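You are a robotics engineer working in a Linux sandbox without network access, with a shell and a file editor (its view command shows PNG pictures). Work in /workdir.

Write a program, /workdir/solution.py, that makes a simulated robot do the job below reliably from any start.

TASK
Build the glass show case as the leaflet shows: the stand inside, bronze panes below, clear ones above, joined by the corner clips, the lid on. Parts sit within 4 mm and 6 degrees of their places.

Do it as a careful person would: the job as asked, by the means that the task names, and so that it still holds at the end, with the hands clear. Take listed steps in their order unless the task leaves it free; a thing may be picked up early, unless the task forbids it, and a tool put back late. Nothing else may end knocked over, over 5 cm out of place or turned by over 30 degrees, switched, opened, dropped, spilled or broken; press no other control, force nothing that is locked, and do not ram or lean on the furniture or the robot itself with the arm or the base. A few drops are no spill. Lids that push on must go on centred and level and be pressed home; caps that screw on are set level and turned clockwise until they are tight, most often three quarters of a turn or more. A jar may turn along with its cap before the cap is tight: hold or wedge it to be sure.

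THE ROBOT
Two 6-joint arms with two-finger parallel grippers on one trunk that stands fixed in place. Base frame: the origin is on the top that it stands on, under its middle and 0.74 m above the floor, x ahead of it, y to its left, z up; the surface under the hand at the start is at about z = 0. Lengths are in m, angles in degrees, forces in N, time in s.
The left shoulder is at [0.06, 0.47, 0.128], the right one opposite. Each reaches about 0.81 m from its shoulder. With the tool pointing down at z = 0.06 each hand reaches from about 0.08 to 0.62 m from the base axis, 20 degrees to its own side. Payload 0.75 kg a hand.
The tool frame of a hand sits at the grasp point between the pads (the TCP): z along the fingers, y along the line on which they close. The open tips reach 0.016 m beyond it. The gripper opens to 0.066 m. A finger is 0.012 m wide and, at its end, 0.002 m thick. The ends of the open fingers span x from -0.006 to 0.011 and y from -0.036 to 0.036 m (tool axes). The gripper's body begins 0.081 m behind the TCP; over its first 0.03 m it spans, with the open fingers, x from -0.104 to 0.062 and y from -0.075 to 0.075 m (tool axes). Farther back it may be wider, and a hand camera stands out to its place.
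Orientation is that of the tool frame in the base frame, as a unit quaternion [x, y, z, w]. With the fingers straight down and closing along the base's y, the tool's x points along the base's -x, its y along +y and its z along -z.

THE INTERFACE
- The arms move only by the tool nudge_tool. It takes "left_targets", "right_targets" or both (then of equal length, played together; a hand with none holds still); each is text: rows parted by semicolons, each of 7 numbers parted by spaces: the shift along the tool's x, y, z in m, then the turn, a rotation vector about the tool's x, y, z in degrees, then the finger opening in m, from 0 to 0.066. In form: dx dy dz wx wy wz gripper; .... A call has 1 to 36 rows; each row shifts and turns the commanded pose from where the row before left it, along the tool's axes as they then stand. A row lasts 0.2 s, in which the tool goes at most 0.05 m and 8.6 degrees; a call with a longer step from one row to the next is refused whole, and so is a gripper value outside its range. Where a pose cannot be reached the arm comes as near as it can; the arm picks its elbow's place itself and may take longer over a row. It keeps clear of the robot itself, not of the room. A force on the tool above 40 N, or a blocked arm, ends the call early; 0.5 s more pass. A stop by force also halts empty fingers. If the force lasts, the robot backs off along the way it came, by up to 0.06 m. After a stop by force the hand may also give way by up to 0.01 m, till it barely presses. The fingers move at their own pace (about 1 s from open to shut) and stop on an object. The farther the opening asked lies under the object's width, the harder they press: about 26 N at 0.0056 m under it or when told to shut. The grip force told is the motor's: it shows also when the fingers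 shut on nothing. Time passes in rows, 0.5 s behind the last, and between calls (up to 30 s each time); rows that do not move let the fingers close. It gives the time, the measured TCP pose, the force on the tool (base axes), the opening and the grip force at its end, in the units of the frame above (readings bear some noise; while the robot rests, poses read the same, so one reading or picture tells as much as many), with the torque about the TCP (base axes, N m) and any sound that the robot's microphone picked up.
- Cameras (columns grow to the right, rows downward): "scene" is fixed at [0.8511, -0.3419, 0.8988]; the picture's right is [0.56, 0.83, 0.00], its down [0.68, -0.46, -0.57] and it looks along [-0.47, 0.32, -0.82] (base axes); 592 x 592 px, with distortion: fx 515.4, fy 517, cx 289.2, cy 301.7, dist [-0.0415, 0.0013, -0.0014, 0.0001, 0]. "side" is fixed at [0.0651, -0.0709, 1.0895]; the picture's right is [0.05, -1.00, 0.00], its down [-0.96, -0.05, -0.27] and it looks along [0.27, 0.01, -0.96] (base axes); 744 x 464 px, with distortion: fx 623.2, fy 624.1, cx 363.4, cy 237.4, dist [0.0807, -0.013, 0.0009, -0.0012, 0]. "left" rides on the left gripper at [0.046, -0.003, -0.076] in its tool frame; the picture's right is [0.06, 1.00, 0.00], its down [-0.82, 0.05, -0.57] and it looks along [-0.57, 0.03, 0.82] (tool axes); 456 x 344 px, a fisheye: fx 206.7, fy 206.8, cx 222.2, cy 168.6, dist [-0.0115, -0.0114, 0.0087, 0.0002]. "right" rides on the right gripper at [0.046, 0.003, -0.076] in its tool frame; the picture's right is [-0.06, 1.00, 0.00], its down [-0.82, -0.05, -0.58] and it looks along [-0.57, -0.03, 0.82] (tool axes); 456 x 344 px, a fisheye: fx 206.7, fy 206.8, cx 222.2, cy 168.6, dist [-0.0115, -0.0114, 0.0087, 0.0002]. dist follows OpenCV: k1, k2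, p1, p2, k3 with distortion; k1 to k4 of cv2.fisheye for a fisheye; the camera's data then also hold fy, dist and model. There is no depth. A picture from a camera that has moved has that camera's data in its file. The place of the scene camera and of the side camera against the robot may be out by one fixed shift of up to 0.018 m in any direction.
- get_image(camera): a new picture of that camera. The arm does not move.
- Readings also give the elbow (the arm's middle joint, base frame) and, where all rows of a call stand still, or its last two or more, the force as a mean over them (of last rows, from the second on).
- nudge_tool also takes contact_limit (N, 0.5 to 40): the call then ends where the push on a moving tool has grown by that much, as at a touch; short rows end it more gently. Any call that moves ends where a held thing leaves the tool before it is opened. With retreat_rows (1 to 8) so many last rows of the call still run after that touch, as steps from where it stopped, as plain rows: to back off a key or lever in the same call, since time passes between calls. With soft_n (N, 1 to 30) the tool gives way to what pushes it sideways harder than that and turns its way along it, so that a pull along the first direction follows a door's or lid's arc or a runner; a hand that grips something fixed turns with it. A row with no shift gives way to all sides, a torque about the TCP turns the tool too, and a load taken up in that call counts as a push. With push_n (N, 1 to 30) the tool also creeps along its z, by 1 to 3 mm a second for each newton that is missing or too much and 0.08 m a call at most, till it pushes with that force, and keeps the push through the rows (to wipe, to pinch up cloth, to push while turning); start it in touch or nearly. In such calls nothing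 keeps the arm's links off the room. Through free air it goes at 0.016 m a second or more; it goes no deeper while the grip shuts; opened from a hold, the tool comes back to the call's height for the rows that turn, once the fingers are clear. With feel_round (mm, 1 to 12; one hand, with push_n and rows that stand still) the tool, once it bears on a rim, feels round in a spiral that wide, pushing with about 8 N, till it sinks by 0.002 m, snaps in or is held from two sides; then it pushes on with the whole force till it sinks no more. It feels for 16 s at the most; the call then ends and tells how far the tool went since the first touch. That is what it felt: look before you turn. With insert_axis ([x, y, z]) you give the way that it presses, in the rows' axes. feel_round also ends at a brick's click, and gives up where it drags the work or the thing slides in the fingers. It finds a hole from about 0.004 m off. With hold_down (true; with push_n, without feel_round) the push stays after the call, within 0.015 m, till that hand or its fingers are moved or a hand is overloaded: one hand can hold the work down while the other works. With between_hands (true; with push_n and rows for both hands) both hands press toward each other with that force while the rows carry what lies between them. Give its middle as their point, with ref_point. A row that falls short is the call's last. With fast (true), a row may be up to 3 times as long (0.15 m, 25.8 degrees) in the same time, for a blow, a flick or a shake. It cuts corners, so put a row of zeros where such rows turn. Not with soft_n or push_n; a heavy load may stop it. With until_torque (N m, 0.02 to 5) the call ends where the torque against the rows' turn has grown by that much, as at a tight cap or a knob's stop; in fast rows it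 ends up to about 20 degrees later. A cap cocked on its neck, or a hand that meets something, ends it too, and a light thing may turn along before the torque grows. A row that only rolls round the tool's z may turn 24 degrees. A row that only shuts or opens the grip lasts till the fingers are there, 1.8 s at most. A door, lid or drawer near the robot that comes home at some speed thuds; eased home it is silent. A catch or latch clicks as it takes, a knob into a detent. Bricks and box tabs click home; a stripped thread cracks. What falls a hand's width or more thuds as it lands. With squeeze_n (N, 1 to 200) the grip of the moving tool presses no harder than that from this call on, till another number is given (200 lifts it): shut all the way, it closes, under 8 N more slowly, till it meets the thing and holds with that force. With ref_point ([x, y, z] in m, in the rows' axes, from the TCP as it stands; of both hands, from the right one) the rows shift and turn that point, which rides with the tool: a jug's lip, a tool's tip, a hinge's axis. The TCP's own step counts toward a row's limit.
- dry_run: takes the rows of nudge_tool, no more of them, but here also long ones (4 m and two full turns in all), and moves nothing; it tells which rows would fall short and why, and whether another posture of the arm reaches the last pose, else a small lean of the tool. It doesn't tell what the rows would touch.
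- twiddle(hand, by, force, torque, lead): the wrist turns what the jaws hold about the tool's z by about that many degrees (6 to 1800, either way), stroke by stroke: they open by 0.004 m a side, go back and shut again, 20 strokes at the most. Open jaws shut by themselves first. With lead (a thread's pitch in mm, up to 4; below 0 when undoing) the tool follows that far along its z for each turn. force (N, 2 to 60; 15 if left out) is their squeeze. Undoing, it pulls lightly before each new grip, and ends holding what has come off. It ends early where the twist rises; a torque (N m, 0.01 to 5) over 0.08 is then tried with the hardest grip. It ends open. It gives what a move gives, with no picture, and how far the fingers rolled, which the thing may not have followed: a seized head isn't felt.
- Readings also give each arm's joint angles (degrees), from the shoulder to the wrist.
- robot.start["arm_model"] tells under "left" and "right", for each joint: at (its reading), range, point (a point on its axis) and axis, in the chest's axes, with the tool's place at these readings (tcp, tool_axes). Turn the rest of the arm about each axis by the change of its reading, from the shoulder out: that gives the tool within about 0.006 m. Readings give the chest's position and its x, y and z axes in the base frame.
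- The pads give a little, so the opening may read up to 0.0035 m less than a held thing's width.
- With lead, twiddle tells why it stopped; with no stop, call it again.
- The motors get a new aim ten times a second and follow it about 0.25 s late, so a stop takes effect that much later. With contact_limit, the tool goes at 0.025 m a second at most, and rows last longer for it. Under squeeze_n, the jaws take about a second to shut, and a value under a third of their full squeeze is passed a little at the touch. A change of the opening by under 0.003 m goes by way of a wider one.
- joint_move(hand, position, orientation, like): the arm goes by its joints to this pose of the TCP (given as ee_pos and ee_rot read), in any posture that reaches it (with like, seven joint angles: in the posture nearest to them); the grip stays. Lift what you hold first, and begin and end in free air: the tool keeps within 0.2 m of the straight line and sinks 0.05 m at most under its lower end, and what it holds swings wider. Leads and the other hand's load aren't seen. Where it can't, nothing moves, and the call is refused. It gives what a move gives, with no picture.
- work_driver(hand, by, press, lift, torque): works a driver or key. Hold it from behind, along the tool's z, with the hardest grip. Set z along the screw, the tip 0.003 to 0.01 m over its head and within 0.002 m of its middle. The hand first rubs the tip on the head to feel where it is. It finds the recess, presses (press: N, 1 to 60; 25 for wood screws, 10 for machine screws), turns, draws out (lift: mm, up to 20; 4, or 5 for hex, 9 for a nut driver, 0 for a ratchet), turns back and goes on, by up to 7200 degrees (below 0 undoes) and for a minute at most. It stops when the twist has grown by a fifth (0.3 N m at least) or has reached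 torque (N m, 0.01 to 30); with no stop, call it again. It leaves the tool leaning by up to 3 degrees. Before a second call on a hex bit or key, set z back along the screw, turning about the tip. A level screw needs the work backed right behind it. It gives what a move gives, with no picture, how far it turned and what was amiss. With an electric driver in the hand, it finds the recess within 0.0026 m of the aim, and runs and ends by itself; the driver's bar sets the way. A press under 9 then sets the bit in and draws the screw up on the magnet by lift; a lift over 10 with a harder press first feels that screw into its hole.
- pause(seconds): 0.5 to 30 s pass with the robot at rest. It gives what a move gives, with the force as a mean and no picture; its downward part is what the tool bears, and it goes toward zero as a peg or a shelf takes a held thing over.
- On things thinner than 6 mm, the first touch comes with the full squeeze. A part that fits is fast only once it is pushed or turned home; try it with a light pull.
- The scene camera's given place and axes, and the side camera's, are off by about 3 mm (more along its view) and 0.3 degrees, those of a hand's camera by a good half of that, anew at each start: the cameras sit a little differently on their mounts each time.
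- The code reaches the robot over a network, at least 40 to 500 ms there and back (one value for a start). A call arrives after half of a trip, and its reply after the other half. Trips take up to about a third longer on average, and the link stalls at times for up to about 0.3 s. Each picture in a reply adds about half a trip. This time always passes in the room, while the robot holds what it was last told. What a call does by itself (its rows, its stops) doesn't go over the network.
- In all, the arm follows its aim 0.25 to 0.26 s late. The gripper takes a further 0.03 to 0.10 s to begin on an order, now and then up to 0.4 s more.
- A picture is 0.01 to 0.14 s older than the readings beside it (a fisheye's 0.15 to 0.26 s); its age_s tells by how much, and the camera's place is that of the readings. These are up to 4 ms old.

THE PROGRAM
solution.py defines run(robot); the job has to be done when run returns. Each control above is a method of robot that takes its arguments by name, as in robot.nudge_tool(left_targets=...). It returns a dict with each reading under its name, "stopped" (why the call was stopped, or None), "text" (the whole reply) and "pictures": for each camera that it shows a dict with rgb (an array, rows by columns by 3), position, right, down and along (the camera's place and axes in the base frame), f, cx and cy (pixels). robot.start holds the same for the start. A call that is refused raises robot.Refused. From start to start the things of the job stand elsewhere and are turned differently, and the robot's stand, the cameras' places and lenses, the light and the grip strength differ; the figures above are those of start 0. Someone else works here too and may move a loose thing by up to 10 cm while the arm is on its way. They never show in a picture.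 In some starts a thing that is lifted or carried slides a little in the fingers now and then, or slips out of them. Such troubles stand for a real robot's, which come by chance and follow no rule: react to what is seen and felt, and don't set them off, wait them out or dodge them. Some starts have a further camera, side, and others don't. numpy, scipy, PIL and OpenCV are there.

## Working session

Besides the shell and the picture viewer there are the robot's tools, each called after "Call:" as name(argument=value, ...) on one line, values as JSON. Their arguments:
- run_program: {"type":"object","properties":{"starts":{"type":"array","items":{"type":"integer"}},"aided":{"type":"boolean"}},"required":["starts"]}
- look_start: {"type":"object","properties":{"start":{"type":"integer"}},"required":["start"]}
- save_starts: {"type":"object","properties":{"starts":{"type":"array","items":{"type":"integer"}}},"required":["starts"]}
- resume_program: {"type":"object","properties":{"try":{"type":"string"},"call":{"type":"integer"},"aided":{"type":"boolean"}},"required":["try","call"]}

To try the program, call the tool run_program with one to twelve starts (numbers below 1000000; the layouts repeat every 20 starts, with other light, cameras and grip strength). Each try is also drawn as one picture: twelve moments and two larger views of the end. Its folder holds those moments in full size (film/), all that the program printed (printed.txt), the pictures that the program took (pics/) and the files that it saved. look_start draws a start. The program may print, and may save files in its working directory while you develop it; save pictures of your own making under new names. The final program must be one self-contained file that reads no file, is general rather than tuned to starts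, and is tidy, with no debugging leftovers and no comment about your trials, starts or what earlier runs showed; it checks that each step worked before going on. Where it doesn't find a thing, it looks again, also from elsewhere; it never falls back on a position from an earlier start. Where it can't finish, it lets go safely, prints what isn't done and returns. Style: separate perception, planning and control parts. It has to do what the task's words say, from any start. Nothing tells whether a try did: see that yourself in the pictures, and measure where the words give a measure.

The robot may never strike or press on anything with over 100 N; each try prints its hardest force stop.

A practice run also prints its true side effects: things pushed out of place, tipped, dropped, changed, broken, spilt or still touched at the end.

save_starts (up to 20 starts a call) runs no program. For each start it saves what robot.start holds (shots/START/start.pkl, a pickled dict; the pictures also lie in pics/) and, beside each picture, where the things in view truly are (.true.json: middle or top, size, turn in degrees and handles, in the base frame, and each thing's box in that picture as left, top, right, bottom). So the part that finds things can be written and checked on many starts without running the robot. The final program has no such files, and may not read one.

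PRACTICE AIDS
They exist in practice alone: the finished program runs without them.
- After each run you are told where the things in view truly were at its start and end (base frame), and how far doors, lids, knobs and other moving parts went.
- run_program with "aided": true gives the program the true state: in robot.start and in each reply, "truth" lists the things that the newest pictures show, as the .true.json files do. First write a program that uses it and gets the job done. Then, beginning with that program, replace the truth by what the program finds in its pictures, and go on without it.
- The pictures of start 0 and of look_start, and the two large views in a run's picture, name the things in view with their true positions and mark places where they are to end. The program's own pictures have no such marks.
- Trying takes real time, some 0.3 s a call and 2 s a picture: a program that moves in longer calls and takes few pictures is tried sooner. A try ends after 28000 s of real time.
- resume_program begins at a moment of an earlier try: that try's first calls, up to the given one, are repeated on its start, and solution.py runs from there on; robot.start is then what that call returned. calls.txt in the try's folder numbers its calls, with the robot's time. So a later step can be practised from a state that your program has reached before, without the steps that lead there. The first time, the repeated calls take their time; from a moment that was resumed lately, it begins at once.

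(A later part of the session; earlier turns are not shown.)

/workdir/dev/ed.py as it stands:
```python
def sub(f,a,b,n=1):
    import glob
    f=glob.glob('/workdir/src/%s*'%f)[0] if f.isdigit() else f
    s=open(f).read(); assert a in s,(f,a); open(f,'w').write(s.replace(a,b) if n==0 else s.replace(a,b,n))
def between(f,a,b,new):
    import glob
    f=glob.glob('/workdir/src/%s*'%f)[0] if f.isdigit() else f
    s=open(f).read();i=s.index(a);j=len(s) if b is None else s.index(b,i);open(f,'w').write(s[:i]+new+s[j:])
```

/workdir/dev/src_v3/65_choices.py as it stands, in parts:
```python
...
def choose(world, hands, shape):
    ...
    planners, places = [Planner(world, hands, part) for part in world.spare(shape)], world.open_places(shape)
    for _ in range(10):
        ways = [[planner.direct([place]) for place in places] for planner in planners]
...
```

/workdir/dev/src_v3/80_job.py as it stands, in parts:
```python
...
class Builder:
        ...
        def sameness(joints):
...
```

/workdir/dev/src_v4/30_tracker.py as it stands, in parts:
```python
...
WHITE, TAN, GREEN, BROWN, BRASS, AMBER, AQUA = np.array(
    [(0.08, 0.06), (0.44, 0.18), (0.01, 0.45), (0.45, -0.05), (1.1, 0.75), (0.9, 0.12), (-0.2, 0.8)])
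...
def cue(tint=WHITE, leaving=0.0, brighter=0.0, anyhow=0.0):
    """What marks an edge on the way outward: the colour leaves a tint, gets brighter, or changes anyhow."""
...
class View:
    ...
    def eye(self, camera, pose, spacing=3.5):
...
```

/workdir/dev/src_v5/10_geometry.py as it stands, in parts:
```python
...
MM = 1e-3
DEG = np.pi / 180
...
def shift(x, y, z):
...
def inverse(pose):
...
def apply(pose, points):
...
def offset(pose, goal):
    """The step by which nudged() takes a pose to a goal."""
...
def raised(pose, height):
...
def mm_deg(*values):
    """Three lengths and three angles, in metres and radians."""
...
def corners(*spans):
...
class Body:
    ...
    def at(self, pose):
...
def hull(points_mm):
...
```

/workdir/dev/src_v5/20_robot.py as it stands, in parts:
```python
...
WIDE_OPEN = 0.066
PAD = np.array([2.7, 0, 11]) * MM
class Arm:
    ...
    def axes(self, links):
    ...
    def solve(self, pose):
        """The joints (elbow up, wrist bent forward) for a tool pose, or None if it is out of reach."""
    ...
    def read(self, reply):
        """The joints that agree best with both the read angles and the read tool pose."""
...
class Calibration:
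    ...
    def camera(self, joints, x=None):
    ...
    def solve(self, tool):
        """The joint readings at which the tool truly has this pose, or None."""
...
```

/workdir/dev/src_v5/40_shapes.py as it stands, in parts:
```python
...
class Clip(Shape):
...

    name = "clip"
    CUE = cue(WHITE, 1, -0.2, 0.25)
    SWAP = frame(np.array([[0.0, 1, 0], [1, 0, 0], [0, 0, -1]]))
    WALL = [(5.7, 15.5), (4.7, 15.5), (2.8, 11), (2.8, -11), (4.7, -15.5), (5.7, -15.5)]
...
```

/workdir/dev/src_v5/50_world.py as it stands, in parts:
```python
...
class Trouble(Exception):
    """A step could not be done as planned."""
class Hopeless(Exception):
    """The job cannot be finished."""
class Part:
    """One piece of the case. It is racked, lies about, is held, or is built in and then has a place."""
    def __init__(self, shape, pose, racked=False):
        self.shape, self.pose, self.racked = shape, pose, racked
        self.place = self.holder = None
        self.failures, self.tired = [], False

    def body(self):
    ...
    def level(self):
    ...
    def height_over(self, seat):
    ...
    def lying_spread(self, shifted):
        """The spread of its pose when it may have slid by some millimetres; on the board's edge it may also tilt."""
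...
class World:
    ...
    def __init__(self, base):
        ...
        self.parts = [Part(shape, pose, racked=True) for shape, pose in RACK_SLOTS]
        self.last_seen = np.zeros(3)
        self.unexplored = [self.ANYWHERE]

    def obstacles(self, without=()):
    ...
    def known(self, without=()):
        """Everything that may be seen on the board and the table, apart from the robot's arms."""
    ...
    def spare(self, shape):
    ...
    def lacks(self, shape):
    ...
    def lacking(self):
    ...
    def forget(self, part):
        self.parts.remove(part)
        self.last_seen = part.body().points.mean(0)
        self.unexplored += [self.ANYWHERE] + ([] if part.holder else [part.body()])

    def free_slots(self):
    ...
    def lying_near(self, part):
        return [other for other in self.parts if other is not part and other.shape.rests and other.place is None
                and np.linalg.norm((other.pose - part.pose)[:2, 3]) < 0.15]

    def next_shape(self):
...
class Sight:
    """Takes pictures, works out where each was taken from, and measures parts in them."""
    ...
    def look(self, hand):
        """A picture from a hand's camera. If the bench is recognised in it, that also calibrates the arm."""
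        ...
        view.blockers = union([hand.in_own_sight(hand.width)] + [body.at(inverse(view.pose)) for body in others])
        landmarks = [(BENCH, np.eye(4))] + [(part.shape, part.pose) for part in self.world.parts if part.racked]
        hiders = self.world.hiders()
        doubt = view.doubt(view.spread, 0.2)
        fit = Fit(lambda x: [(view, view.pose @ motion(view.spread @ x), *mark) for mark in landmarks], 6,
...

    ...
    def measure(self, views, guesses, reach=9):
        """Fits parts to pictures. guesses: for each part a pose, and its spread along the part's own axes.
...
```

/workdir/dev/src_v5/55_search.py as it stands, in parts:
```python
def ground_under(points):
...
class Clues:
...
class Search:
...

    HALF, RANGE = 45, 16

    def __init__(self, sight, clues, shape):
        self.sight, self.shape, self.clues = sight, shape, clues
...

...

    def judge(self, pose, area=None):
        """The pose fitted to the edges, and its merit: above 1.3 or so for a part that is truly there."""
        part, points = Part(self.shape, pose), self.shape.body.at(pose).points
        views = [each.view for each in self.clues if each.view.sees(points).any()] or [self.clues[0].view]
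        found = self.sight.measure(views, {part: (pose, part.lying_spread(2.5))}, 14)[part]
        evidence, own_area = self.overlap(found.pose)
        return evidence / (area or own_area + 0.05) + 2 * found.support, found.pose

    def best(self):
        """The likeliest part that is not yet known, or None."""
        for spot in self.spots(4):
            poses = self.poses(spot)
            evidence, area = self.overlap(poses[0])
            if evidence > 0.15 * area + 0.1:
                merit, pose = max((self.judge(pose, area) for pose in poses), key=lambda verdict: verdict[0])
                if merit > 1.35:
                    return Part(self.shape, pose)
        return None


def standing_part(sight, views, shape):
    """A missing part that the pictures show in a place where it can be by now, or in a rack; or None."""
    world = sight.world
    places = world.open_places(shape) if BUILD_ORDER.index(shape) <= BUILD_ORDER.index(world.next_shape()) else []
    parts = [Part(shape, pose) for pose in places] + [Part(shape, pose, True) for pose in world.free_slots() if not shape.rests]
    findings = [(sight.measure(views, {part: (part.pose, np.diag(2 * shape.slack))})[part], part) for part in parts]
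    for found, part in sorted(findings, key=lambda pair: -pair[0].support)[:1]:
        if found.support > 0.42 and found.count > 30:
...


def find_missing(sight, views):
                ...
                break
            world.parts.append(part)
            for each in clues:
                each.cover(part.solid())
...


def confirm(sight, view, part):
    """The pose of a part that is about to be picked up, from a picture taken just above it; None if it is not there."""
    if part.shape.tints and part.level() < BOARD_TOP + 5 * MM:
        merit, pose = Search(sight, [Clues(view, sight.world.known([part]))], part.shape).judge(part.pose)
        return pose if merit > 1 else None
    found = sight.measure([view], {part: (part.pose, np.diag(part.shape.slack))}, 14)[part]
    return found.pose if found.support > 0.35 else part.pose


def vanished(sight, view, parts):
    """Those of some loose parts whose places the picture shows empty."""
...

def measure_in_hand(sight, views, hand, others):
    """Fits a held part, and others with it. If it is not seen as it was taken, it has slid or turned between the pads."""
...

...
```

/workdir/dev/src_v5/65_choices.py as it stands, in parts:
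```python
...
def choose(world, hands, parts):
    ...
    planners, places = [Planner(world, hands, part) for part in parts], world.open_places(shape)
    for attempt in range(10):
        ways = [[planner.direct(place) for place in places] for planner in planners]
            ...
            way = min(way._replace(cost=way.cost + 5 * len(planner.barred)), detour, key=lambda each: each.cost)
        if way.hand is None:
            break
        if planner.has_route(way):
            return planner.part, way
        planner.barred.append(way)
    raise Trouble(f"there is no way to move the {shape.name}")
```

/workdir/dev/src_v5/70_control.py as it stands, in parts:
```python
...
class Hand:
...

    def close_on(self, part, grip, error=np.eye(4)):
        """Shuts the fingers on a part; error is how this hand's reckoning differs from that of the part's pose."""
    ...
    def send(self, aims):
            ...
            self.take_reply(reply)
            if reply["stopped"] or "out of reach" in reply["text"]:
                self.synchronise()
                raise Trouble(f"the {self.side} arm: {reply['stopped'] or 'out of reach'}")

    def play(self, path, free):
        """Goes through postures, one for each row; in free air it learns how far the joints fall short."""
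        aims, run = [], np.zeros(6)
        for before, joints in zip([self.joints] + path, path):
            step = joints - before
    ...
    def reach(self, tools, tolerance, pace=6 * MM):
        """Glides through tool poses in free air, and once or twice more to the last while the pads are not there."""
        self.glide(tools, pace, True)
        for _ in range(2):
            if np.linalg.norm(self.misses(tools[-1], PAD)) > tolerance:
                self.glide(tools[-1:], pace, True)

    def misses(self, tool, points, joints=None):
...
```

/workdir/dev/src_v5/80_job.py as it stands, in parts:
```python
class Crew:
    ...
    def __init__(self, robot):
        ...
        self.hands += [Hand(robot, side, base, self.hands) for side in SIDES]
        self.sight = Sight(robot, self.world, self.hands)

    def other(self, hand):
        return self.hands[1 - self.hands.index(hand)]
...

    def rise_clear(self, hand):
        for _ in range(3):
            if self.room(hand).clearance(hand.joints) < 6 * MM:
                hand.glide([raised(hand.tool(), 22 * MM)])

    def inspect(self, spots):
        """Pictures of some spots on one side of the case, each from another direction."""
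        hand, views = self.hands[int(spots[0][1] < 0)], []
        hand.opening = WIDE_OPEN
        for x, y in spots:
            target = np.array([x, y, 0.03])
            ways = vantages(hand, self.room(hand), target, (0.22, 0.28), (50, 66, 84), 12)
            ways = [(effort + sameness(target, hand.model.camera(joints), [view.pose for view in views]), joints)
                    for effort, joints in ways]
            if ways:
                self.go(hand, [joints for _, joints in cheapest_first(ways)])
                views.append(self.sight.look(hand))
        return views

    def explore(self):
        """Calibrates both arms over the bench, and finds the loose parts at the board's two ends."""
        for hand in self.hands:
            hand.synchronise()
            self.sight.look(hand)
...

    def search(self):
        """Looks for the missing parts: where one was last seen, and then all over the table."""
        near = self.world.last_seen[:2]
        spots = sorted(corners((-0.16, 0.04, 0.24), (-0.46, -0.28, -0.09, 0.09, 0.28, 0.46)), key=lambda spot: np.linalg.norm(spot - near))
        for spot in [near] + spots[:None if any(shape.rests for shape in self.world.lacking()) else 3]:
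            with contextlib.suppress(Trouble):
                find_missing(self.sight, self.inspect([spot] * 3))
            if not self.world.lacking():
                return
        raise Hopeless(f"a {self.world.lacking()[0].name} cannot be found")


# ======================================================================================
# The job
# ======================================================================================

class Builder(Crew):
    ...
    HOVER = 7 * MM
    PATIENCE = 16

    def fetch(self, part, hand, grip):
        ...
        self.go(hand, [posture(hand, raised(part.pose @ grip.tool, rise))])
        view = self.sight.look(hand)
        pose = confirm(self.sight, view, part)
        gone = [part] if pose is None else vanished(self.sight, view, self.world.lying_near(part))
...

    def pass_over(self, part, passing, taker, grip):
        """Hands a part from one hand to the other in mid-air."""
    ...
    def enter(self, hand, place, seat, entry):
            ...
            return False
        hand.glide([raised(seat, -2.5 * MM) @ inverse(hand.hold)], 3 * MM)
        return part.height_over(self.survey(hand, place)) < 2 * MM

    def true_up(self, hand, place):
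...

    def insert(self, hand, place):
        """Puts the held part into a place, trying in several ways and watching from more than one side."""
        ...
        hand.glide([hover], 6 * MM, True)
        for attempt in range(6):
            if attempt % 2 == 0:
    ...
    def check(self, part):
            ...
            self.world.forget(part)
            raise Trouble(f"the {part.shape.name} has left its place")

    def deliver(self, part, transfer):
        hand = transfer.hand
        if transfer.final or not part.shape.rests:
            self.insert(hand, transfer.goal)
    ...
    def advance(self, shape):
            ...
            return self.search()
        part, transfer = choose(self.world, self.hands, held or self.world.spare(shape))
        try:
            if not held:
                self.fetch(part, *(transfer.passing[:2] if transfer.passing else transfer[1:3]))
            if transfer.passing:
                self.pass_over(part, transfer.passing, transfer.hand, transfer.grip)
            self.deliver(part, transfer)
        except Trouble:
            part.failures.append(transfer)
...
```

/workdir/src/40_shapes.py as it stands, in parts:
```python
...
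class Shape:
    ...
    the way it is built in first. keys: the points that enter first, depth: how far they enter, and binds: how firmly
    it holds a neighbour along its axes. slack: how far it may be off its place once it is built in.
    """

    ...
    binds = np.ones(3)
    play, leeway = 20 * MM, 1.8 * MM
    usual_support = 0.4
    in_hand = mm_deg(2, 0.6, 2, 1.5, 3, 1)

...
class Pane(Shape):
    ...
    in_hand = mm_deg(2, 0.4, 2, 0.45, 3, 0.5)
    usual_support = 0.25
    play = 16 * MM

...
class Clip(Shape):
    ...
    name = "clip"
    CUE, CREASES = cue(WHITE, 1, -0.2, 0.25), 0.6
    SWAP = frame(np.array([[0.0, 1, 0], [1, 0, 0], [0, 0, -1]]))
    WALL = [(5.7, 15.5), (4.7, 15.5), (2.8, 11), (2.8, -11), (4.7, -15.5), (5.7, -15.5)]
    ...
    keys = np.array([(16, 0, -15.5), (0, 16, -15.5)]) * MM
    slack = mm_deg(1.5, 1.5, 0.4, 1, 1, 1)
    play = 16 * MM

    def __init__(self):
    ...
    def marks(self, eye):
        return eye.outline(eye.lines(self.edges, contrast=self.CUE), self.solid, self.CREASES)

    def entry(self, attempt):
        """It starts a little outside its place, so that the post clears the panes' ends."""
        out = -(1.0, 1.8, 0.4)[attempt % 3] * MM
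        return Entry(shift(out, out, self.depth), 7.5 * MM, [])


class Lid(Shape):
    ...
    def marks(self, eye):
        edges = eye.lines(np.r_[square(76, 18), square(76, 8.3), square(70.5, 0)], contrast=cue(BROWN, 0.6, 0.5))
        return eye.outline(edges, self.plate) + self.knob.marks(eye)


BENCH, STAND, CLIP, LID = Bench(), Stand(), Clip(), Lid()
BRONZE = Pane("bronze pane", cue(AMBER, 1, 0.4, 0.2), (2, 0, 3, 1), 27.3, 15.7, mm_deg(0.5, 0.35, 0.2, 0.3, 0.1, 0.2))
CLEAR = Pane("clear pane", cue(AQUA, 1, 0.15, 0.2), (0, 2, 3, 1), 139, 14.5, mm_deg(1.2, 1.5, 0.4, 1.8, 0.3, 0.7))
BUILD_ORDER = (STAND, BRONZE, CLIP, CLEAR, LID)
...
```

```bash
cd /workdir; python3 - <<'EOF'
exec(open('dev/ed.py').read())
# shapes
sub('40','''        """It starts a little outside its place, so that the post clears the panes' ends."""
        out = -(1.0, 1.8, 0.4)[attempt % 3] * MM
        return Entry(shift(out, out, self.depth), 7.5 * MM, [])
''','''        """It starts a little outside its place, so that the post clears the panes' ends; later attempts scan around that."""
        outside = np.array([(1, 1), (1.9, 0.3), (1, 1), (0.3, 1.9), (2.1, 2.1), (-0.2, -0.2)])[attempt % 6] * MM
        return Entry(shift(*-outside, self.depth), 7.5 * MM, [])
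''')
sub('40','''        return eye.outline(edges, self.plate) + self.knob.marks(eye)
''','''        return eye.outline(edges, self.plate) + self.knob.marks(eye)

    def entry(self, attempt):
        """It dips a little, and comes level on the rest of its way."""
        return Entry(shift(0, 0, self.depth), 5 * MM, [np.eye(4)])
''')
sub('40','''    play, leeway = 20 * MM, 1.8 * MM
    usual_support = 0.4
''','''    play, leeway, off_centre = 20 * MM, 1.8 * MM, 7 * MM
    usual_support = 0.38
''')
sub('40','''    slack = mm_deg(1.5, 1.5, 0.4, 1, 1, 1)
    play = 16 * MM
''','''    slack = mm_deg(1.5, 1.5, 0.4, 1, 1, 1)
    play, off_centre = 16 * MM, 4.5 * MM
''')
sub('40','''    it holds a neighbour along its axes. slack: how far it may be off its place once it is built in.
''','''    it holds a neighbour along its axes. slack: how far it may be off its place once it is built in. play: how much
    wider than the part the fingers open, and off_centre: how far from the planned point they may hold it.
''')
sub('40','''    usual_support = 0.25
''','''    in_rack = mm_deg(1.2, 0.7, 0.3, 1.4, 0.15, 0.4)
    usual_support = 0.25
''')
sub('40','''    CUE, CREASES = cue(WHITE, 1, -0.2, 0.25), 0.6
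''','''    CUE = cue(WHITE, 1, -0.2, 0.25)
''')
sub('40','self.solid, self.CREASES)','self.solid, creases=0.6)')
# world
sub('50','''        self.shape, self.pose, self.racked = shape, pose, racked
        self.place = self.holder = None
        self.failures, self.tired = [], False
''','''        self.shape, self.pose, self.racked = shape, pose, racked
        self.place = self.holder = None
        self.failures, self.tired, self.found_again = [], False, False
''')
sub('50','''        self.last_seen = np.zeros(3)
        self.unexplored = [self.ANYWHERE]
''','''        self.untouched, self.forgotten = set(self.parts), []
        self.unexplored = [self.ANYWHERE]

    def landmarks(self):
        return [(BENCH, np.eye(4))] + [(part.shape, part.pose) for part in self.parts if part in self.untouched]
''')
sub('50','''        self.parts.remove(part)
        self.last_seen = part.body().points.mean(0)
        self.unexplored += [self.ANYWHERE] + ([] if part.holder else [part.body()])
''','''        """Gives up what is known of a part. Until it is found, it may be where it was, below that, or lie anywhere."""
        points = part.body().points
        self.parts.remove(part)
        self.forgotten.append(part)
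        self.unexplored += [self.ANYWHERE, hull(np.r_[points, points * (1, 1, 0)] / MM)]

    def forgotten_at(self, shape, pose):
        return [part for part in self.forgotten if part.shape is shape and shape.apart(part.pose, pose) < 7 * MM]

    def add(self, part):
        for earlier in self.forgotten_at(part.shape, part.pose):
            part.failures, part.found_again = earlier.failures, True
        self.parts.append(part)
''')
sub('50','''        return [other for other in self.parts if other is not part and other.shape.rests and other.place is None
                and np.linalg.norm((other.pose - part.pose)[:2, 3]) < 0.15]
''','''        return [other for other in self.parts if other is not part and other.shape.rests and other.place is None
                and other.body().gaps(part.body()).min() < 0.1]
''')
sub('50','''        landmarks = [(BENCH, np.eye(4))] + [(part.shape, part.pose) for part in self.world.parts if part.racked]
        hiders = self.world.hiders()
''','''        landmarks, hiders = self.world.landmarks(), self.world.hiders()
''')
# search
between('55','    def judge(','def standing_part','''    def judge(self, pose, area=None):
        """The merit of a pose, mostly from the share of its edges that are seen, and the pose fitted to these edges."""
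        part, points = Part(self.shape, pose), self.shape.body.at(pose).points
        views = [each.view for each in self.clues if each.view.sees(points).any()] or [self.clues[0].view]
        found = self.sight.measure(views, {part: (pose, part.lying_spread(2.5))}, 14)[part]
        evidence, own_area = self.overlap(found.pose)
        points = self.shape.body.at(found.pose).points
        floating = points[:, 2].min() > ground_under(points).max() + 6 * MM
        colour = max(-0.5, evidence / (area or own_area + 0.05))
        return found.support * found.count / (found.count + 15) + 0.13 * colour - 0.2 * floating, found.pose

    def best(self):
        """The likeliest part that is not yet known, or None. A pose that led nowhere more than once counts less."""
        for spot in self.spots(5):
            poses = self.poses(spot)
            evidence, area = self.overlap(poses[0])
            if evidence > 0.15 * area + 0.1:
                merits, poses = zip(*(self.judge(pose, area) for pose in poses))
                merits -= 0.07 * np.array([len(self.sight.world.forgotten_at(self.shape, pose)[1:]) for pose in poses])
                if merits.max() > self.CONVINCING:
                    return Part(self.shape, poses[merits.argmax()])
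        return None


''')
sub('55','''    HALF, RANGE = 45, 16
''','''    HALF, RANGE = 45, 16
    CONVINCING = 0.42
''')
sub('55','''    findings = [(sight.measure(views, {part: (part.pose, np.diag(2 * shape.slack))})[part], part) for part in parts]
''','''    spreads = [np.diag(2 * (shape.in_rack if part.racked else shape.slack)) for part in parts]
    findings = [(sight.measure(views, {part: (part.pose, spread)}, 14)[part], part) for part, spread in zip(parts, spreads)]
''')
sub('55','''            world.parts.append(part)
''','''            world.add(part)
''')
between('55','def confirm','def measure_in_hand','''def confirm(sight, view, part):
    """The pose of a part that is about to be picked up, from a picture taken just above it; None if it is not there."""
    if part.shape.rests and part.level() < BOARD_TOP + 5 * MM:
        merit, pose = Search(sight, [Clues(view, sight.world.known([part]))], part.shape).judge(part.pose)
        return pose if merit > Search.CONVINCING or part.found_again else None
    found = sight.measure([view], {part: (part.pose, np.diag(part.shape.in_rack if part.racked else part.shape.slack))}, 14)[part]
    return found.pose if found.support > 0.35 else part.pose


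''')
# control
sub('70','''            if reply["stopped"] or "out of reach" in reply["text"]:
                self.synchronise()
                raise Trouble(f"the {self.side} arm: {reply['stopped'] or 'out of reach'}")
''','''            if reply["stopped"] or "out of reach" in reply["text"]:
                for hand in self.hands if reply["stopped"] else [self]:
                    hand.synchronise()
                raise Trouble(f"the {self.side} arm: {reply['stopped'] or 'out of reach'}")
            for hand in self.hands:
                if hand.has_lost_part():
                    raise Trouble(f"the {hand.part.shape.name} slipped out of the {hand.side} hand")
''')
sub('70','''    def close_on(''','''    def has_lost_part(self):
        return self.part is not None and self.part.holder is self and not self.feels(self.grip)

    def off_centre(self):
        """How far the pads hold the part from the planned point."""
        return np.linalg.norm(apply(inverse(self.hold), PAD) - apply(self.planned_tool, PAD))

    def close_on(''')
sub('70','''        self.glide(tools, pace, True)
        for _ in range(2):
''','''        self.glide(tools, pace, True)
        if np.linalg.norm(self.misses(tools[-1], PAD)) > tolerance + 9 * MM:
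            raise Trouble(f"something is in the way of the {self.side} hand")
        for _ in range(2):
''')
EOF
grep -n "last_seen\|\.grip\b\|hand.grasp" src/*.py
```

```text
src/55_search.py:198:    hand.grasp(part, hand.grip, part.pose)
src/65_choices.py:88:        alike = [np.inf if grip is way.grip else 0.4 for way in self.barred + self.part.failures if way.hand is hand]
src/65_choices.py:92:        hand, grip = transfer.hand, transfer.grip
src/65_choices.py:166:                 if giver is not way.hand and hand_at(grip).gaps(hand_at(way.grip)).min() > 9 * MM]
src/65_choices.py:168:            pose = self.meeting([(giver, grip), (way.hand, way.grip)])
src/70_control.py:45:        self.part = self.hold = self.grip = None
src/70_control.py:77:        self.part, self.grip, self.hold = part, grip, inverse(pad @ motion(slip) @ shift(*-PAD))
src/70_control.py:86:        return self.part is not None and self.part.holder is self and not self.feels(self.grip)
src/70_control.py:111:        return Grip(inverse(self.hold), self.grip.width)
src/80_job.py:79:        near = self.world.last_seen[:2]
src/80_job.py:283:                self.pass_over(part, transfer.passing, transfer.hand, transfer.grip)
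src/80_job.py:292:            if hand.part is not None and not hand.feels(hand.grip):
```

```bash
cd /workdir; python3 - <<'EOF'
exec(open('dev/ed.py').read())
sub('70','apply(self.planned_tool, PAD)','apply(self.grip.tool, PAD)')
sub('70','self.part.holder is self and not self.feels(self.grip)','self.part.holder is self and self.width < MM')
sub('80','''        self.sight = Sight(robot, self.world, self.hands)
''','''        self.sight = Sight(robot, self.world, self.hands)
        self.viewpoints = collections.deque(maxlen=5)
''')
between('80','    def rise_clear','    def explore','''    def rise_clear(self, hand):
        """Lifts a hand straight up, as little as will free it."""
        room, tool = self.room(hand), hand.tool()
        rises = [(height, hand.model.solve(raised(tool, height))) for height in np.arange(0, 0.1, 0.015)]
        costs = [(np.maximum(8 * MM - room.gaps(joints), 0).sum() + 0.05 * height, height) for height, joints in rises if joints is not None]
        if costs and min(costs)[1] > 0:
            hand.glide([raised(tool, min(costs)[1])])

    def inspect(self, spots, distances=(0.22, 0.28), elevations=(50, 66, 84)):
        """Pictures of some spots on one side of the case, each from another direction."""
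        hand, views = self.hands[int(spots[0][1] < 0)], []
        hand.opening = WIDE_OPEN
        for x, y in spots:
            target = np.array([x, y, 0.03])
            ways = [(effort + sameness(target, hand.model.camera(joints), self.viewpoints), joints)
                    for effort, joints in vantages(hand, self.room(hand), target, distances, elevations, 12)]
            if ways:
                self.go(hand, [joints for _, joints in cheapest_first(ways)])
                views.append(self.sight.look(hand))
                self.viewpoints.append(views[-1].pose)
        return views

''')
between('80','    def search(self)','# =====','''    def search(self):
        """Looks for the missing parts: closely where they were last seen, and then all over the table."""
        missed = [part.pose[:2, 3] for part in self.world.forgotten[::-1] if self.world.lacks(part.shape)][:1]
        near = missed[0] if missed else (0, 0.36)
        spots = sorted(corners((-0.16, 0.04, 0.24), (-0.46, -0.28, -0.09, 0.09, 0.28, 0.46)), key=lambda spot: np.linalg.norm(spot - near))
        rounds = [([spot] * 4, (0.18, 0.22, 0.28), (40, 54, 70)) for spot in missed] + [([spot] * 3,) for spot in spots]
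        for arguments in rounds[:None if any(shape.rests for shape in self.world.lacking()) else 5]:
            with contextlib.suppress(Trouble):
                find_missing(self.sight, self.inspect(*arguments))
            if not self.world.lacking():
                return
        raise Hopeless(f"a {self.world.lacking()[0].name} cannot be found")


''')
between('80','        view = self.sight.look(hand)\n        pose = confirm','    def pass_over','''        pose = confirm(self.sight, self.sight.look(hand), part)
        if pose is None:
            self.world.forget(part)
            raise Trouble(f"the {part.shape.name} is not where it was")
        part.pose, tool = pose, pose @ grip.tool
        self.world.untouched.discard(part)
        try:
            hand.reach([raised(tool, rise - 8 * MM), tool], 2 * MM)
            hand.close_on(part, grip)
        except Trouble:
            for each in [part] + self.world.lying_near(part):
                self.world.forget(each)
            raise
        self.lift(hand)

    def lift(self, hand):
        """Lifts what was just gripped; if it then does not lie well in the fingers, it is put back."""
        part, tool, pose = hand.part, hand.tool(), hand.part.pose
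        hand.reach([raised(tool, LIFT)], 6 * MM, 7 * MM)
        found = self.measure_held(hand, [self.sight.look(hand)], {})[part]
        askew = found.support < 0.28 or hand.off_centre() > part.shape.off_centre
        if askew and part.shape.rests and part.place is None and len(part.failures) < 2:
            hand.glide([raised(tool, 2 * MM)])
            part.pose = pose
            self.let_go(hand)
            self.world.forget(part)
            raise Trouble(f"the {part.shape.name} lay badly in the fingers")

''')
sub('80','''        hand.glide([raised(seat, -2.5 * MM) @ inverse(hand.hold)], 3 * MM)
        return part.height_over(self.survey(hand, place)) < 2 * MM
''','''        for press in (2.5 * MM, 5 * MM):
            hand.glide([raised(seat, -press) @ inverse(hand.hold)], 3 * MM)
            seat = self.survey(hand, place)
            if not 2 * MM < part.height_over(seat) < shape.depth - 5 * MM:
                break
        return part.height_over(seat) < 2 * MM
''')
between('80','    def insert(self','        for attempt in range(6)','''    def approach(self, hand, place):
        """Carries the held part to just over its opening, and makes sure on the way that it has not slid much."""
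        part, hold = hand.part, hand.hold
        hover = raised(place @ part.shape.entry(0).touch, self.HOVER + 2 * MM)
        self.make_way(hand, [raised(hover @ inverse(hold), height) for height in (-0.02, 0.04)])
        self.go(hand, [posture(hand, raised(hover @ inverse(hold), height)) for height in (20 * MM, 12 * MM)])
        self.measure_held(hand, [self.sight.look(hand)], {})
        part.tired = not hand.feels(hand.grip)
        if part.tired or np.linalg.norm(offset(hold, hand.hold)[3:]) > 9 * DEG:
            raise Trouble(f"the {part.shape.name} has slid in the fingers")
        hand.glide([hover @ inverse(hand.hold)], 6 * MM, True)

    def insert(self, hand, place):
        """Puts the held part into a place, trying in several ways and watching from more than one side."""
        shape, cameras = hand.part.shape, []
        self.approach(hand, place)
''')
sub('80','''            raise Trouble(f"the {part.shape.name} has left its place")
''','''            raise Trouble(f"the {part.shape.name} has left its place")
        if part.height_over(part.place) > 4 * MM and len(part.failures) < 3:
            part.place = None
            raise Trouble(f"the {part.shape.name} does not sit")
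''')
sub('80','''        part, transfer = choose(self.world, self.hands, held or self.world.spare(shape))
''','''        part, transfer = choose(self.world, self.hands, held or self.world.spare(shape))
        if transfer.hand is None:
            if held:
                part.tired = True
            else:
                self.world.forget(part)
            raise Trouble(f"there is no way to move the {shape.name}")
''')
sub('65','''        if way.hand is None:
            break
        if planner.has_route(way):
            return planner.part, way
        planner.barred.append(way)
    raise Trouble(f"there is no way to move the {shape.name}")''','''        if way.hand is None or planner.has_route(way):
            return planner.part, way
        planner.barred.append(way)
    return planner.part, NO_WAY''')
sub('65','for attempt in range(10):','for _ in range(10):')
sub('80','hand.part is not None and not hand.feels(hand.grip):\n                self.world.forget','hand.has_lost_part():\n                self.world.forget')
sub('80','PATIENCE = 16','PATIENCE = 24')
sub('80',' and part.place is None and len(part.failures) < 2',' and len(part.failures) < 2')
EOF
sed -n '/def fetch/,/def pass_over/p' src/80_job.py; (python3 dev/det2.py '018_start30[0-4]' > /tmp/a.txt 2>&1 &  python3 dev/det2.py '018_start3[01][5689]' > /tmp/b.txt 2>&1; wait); cat /tmp/a.txt /tmp/b.txt | cut -c1-250
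```

```text
    def fetch(self, part, hand, grip):
        """Picks a part up, after a last look at it from just above."""
        hand.opening = opening_for(part.shape, grip)
        rise = headroom(part.top(), part.pose @ grip.tool, hand.opening)
        self.make_way(hand, [raised(part.pose @ grip.tool, height) for height in (0, 0.06)])
        self.go(hand, [posture(hand, raised(part.pose @ grip.tool, rise))])
        pose = confirm(self.sight, self.sight.look(hand), part)
        if pose is None:
            self.world.forget(part)
            raise Trouble(f"the {part.shape.name} is not where it was")
        part.pose, tool = pose, pose @ grip.tool
        self.world.untouched.discard(part)
        try:
            hand.reach([raised(tool, rise - 8 * MM), tool], 2 * MM)
            hand.close_on(part, grip)
        except Trouble:
            for each in [part] + self.world.lying_near(part):
                self.world.forget(each)
            raise
        self.lift(hand)

    def lift(self, hand):
        """Lifts what was just gripped; if it then does not lie well in the fingers, it is put back."""
        part, tool, pose = hand.part, hand.tool(), hand.part.pose
        hand.reach([raised(tool, LIFT)], 6 * MM, 7 * MM)
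        found = self.measure_held(hand, [self.sight.look(hand)], {})[part]
        askew = found.support < 0.28 or hand.off_centre() > part.shape.off_centre
        if askew and part.shape.rests and len(part.failures) < 2:
            hand.glide([raised(tool, 2 * MM)])
            part.pose = pose
            self.let_go(hand)
            self.world.forget(part)
            raise Trouble(f"the {part.shape.name} lay badly in the fingers")

    def pass_over(self, part, passing, taker, grip):
Traceback (most recent call last):
  File "/workdir/dev/det2.py", line 29, in <module>
    MER.clear();p=Search(S,C,shape).best();m=sorted((r[0] for r in MER),reverse=True)[:2]
                  ~~~~~~~~~~~~~~~~~~~~~~^^
  File "/workdir/src/55_search.py", line 150, in best
    merits -= 0.07 * np.array([len(self.sight.world.forgotten_at(self.shape, pose)[1:]) for pose in poses])
                                   ~~~~~~~~~~~~~~~~~~~~~~~~~~~~~^^^^^^^^^^^^^^^^^^
  File "/workdir/src/50_world.py", line 99, in forgotten_at
    return [part for part in self.forgotten if part.shape is shape and shape.apart(part.pose, pose) < 7 * MM]
                             ^^^^^^^^^^^^^^
AttributeError: 'World' object has no attribute 'forgotten'. Did you mean: 'forgotten_at'?
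Traceback (most recent call last):
  File "/workdir/dev/det2.py", line 29, in <module>
    MER.clear();p=Search(S,C,shape).best();m=sorted((r[0] for r in MER),reverse=True)[:2]
                  ~~~~~~~~~~~~~~~~~~~~~~^^
  File "/workdir/src/55_search.py", line 150, in best
    merits -= 0.07 * np.array([len(self.sight.world.forgotten_at(self.shape, pose)[1:]) for pose in poses])
                                   ~~~~~~~~~~~~~~~~~~~~~~~~~~~~~^^^^^^^^^^^^^^^^^^
  File "/workdir/src/50_world.py", line 99, in forgotten_at
    return [part for part in self.forgotten if part.shape is shape and shape.apart(part.pose, pose) < 7 * MM]
                             ^^^^^^^^^^^^^^
AttributeError: 'World' object has no attribute 'forgotten'. Did you mean: 'forgotten_at'?
```

```bash
cd /workdir; ls; ls dev; wc -l src/*.py; cat dev/mk.sh; cat dev/vlib.py; cat dev/det2.py
```

```text
dev
pics
runs
shots
solution.py
src
start0
v
V.pkl
base.py
bench.py
cal.pkl
cal2.pkl
clipP.pkl
cliptest.py
crops.py
cuetest.py
det.py
det2.py
e1.py
e2.py
e3.py
e4.py
ed.py
fails.py
feat.py
feat2.py
featfit.py
featfit2.py
hooks.py
ikfit.py
inhand.py
jumps.py
kin.py
lagfit.py
lib.py
lib_old.py
logger.py
meas.py
mk.sh
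mkres.py
mkviews.py
mon.sh
pic.py
pix.npy
pix.py
pixplot.py
plan.py
remeas.py
res.py
servo.py
src_old
src_v1
src_v2
src_v3
src_v4
src_v5
t.py
t10.py
t11.py
t12.py
t13.py
t14.py
t2.py
t3.py
t4.py
t5.py
t6.py
t7.py
t8.py
t9.py
tr.py
truth.py
truthparts.py
views
vis0.py
vlib.py
w106.bin
w128.bin
w149.bin
w192.bin
w20.bin
w213.bin
w237.bin
w259.bin
w41.bin
w62.bin
w84.bin
x1.py
x2.py
x3.py
x4.py
x5.py
x6.py
   169 src/10_geometry.py
   158 src/20_robot.py
   282 src/30_tracker.py
   271 src/40_shapes.py
   254 src/50_world.py
   211 src/55_search.py
   122 src/60_planning.py
   205 src/65_choices.py
   252 src/70_control.py
   373 src/80_job.py
  2297 total
#!/bin/bash
# usage: mk.sh extra1.py extra2.py ...
cd /workdir; cat src/*.py dev/hooks.py "$@" dev/logger.py > solution.py; python3 -c "
import ast;ast.parse(open('solution.py').read())"
exec(open('dev/lib.py').read())
ROBOT=None
def viewsets(pattern='*'):
    for f in sorted(glob.glob('dev/views/%s.pkl'%pattern)):
        name=f.split('/')[-1][:-4];L=load('runs/'+name);items=[]
        for i,b,T in pickle.load(open(f,'rb')):
            S,v=thaw(b);items.append((i,S,v,T))
        yield name,L,items
def mask_of(v,body):
    m=np.zeros(v.size[::-1],np.uint8)
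    for piece in np.split(body.points,body.first_points[1:]):
        u=v.project(piece)
        if np.abs(u).max()<2000: cv2.fillConvexPoly(m,cv2.convexHull((u*16).astype(np.int32)),1,shift=4)
    return m
def upright(t): return shift(*t['centre'])@turn(EZ,(t['yaw']+180)*DEG)@shift(-.009,-.009,0)
# usage: det2.py pattern : detection benchmark on explore views and search triples of the views sets
exec(open('dev/vlib.py').read())
if os.environ.get('X'): exec(os.environ['X'])
NAMES={'clip':'corner clip','stand':'display stand','lid':'case lid'}
def verdict(p,T):
    shape=p.shape;c=apply(p.pose,(shape.solid.points.max(0)+shape.solid.points.min(0))/2)
    ts=[t for t in T if t['name']==NAMES[shape.name]]
    if not ts: return None,'FALSE'
    t=min(ts,key=lambda t:np.linalg.norm(t['centre']-c));e=np.linalg.norm(t['centre']-c)
    tilt=np.degrees(np.arccos(abs(p.pose[2,2])));ok=e<.005 and abs(tilt-min(t['tilt'],180-t['tilt']))<12
    if ok and shape is CLIP and t['tilt']==0: ok=shape.apart(p.pose,upright(t))<.005
    return t,'ok' if ok else 'WRONG(%.0fmm r%d)'%(e/MM,p.rest()) if e<.025 else 'FALSE'
MER=[]
wrap(Search,'judge',None,lambda s,r,*a:MER.append(r))
tot=collections.Counter()
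for name,L,items in viewsets(sys.argv[1]):
    tr=open('runs/%s/trace.txt'%name).read().split('\n');by={i:(S,v,T) for i,S,v,T in items}
    groups=[[i for i in by if i<=22][1:]]
    for l in tr:
        if l.endswith(' search'):
            k=int(l.split()[0]);g=[i for i in by if k<i<=k+9][:3]
            if len(g)==3 and len(groups)<int(os.environ.get('G',4)): groups.append(g)
    for g in groups:
        S=by[g[-1]][0];V=[refill(by[i][1],L) for i in g];T={(t['name'],*t['centre'].round(2)):t for i in g for t in by[i][2] if t['centre'][2]<.055}.values()
        S.world.parts=[p for p in S.world.parts if p.racked or p.place is not None];n0=len(S.world.parts);t0=time.time()
        C=[Clues(v,S.world.known()) for v in V];o=[];hit=[]
        for shape in (LID,STAND,CLIP):
            while S.world.lacks(shape):
                MER.clear();p=Search(S,C,shape).best();m=sorted((r[0] for r in MER),reverse=True)[:2]
                if p is None:
                    if m: o.append('(%s rej %.2f)'%(shape.name,m[0]))
                    break
                S.world.parts.append(p);t,w=verdict(p,T);hit.append(t);tot[w[:5]]+=1
                o.append('%s %s %s'%(shape.name[0],w,'/'.join('%.2f'%x for x in m)))
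                for c in C: c.cover(p.solid())
        for t in T:
            if t['name'] in NAMES.values() and not any(t is h for h in hit):
                n=sum(bool(v.sees(t['centre'][None])[0]) and np.linalg.norm(v.pose[:3,3]-t['centre'])<.36 for v in V)
                if n>=2: o.append('MISSED %s %s seen %d'%(t['name'],(t['centre']/MM).round(),n));tot['miss']+=1
        print(name[-3:],g[0],' | '.join(o),'%.0fs'%(time.time()-t0),flush=True)
print(dict(tot))
```

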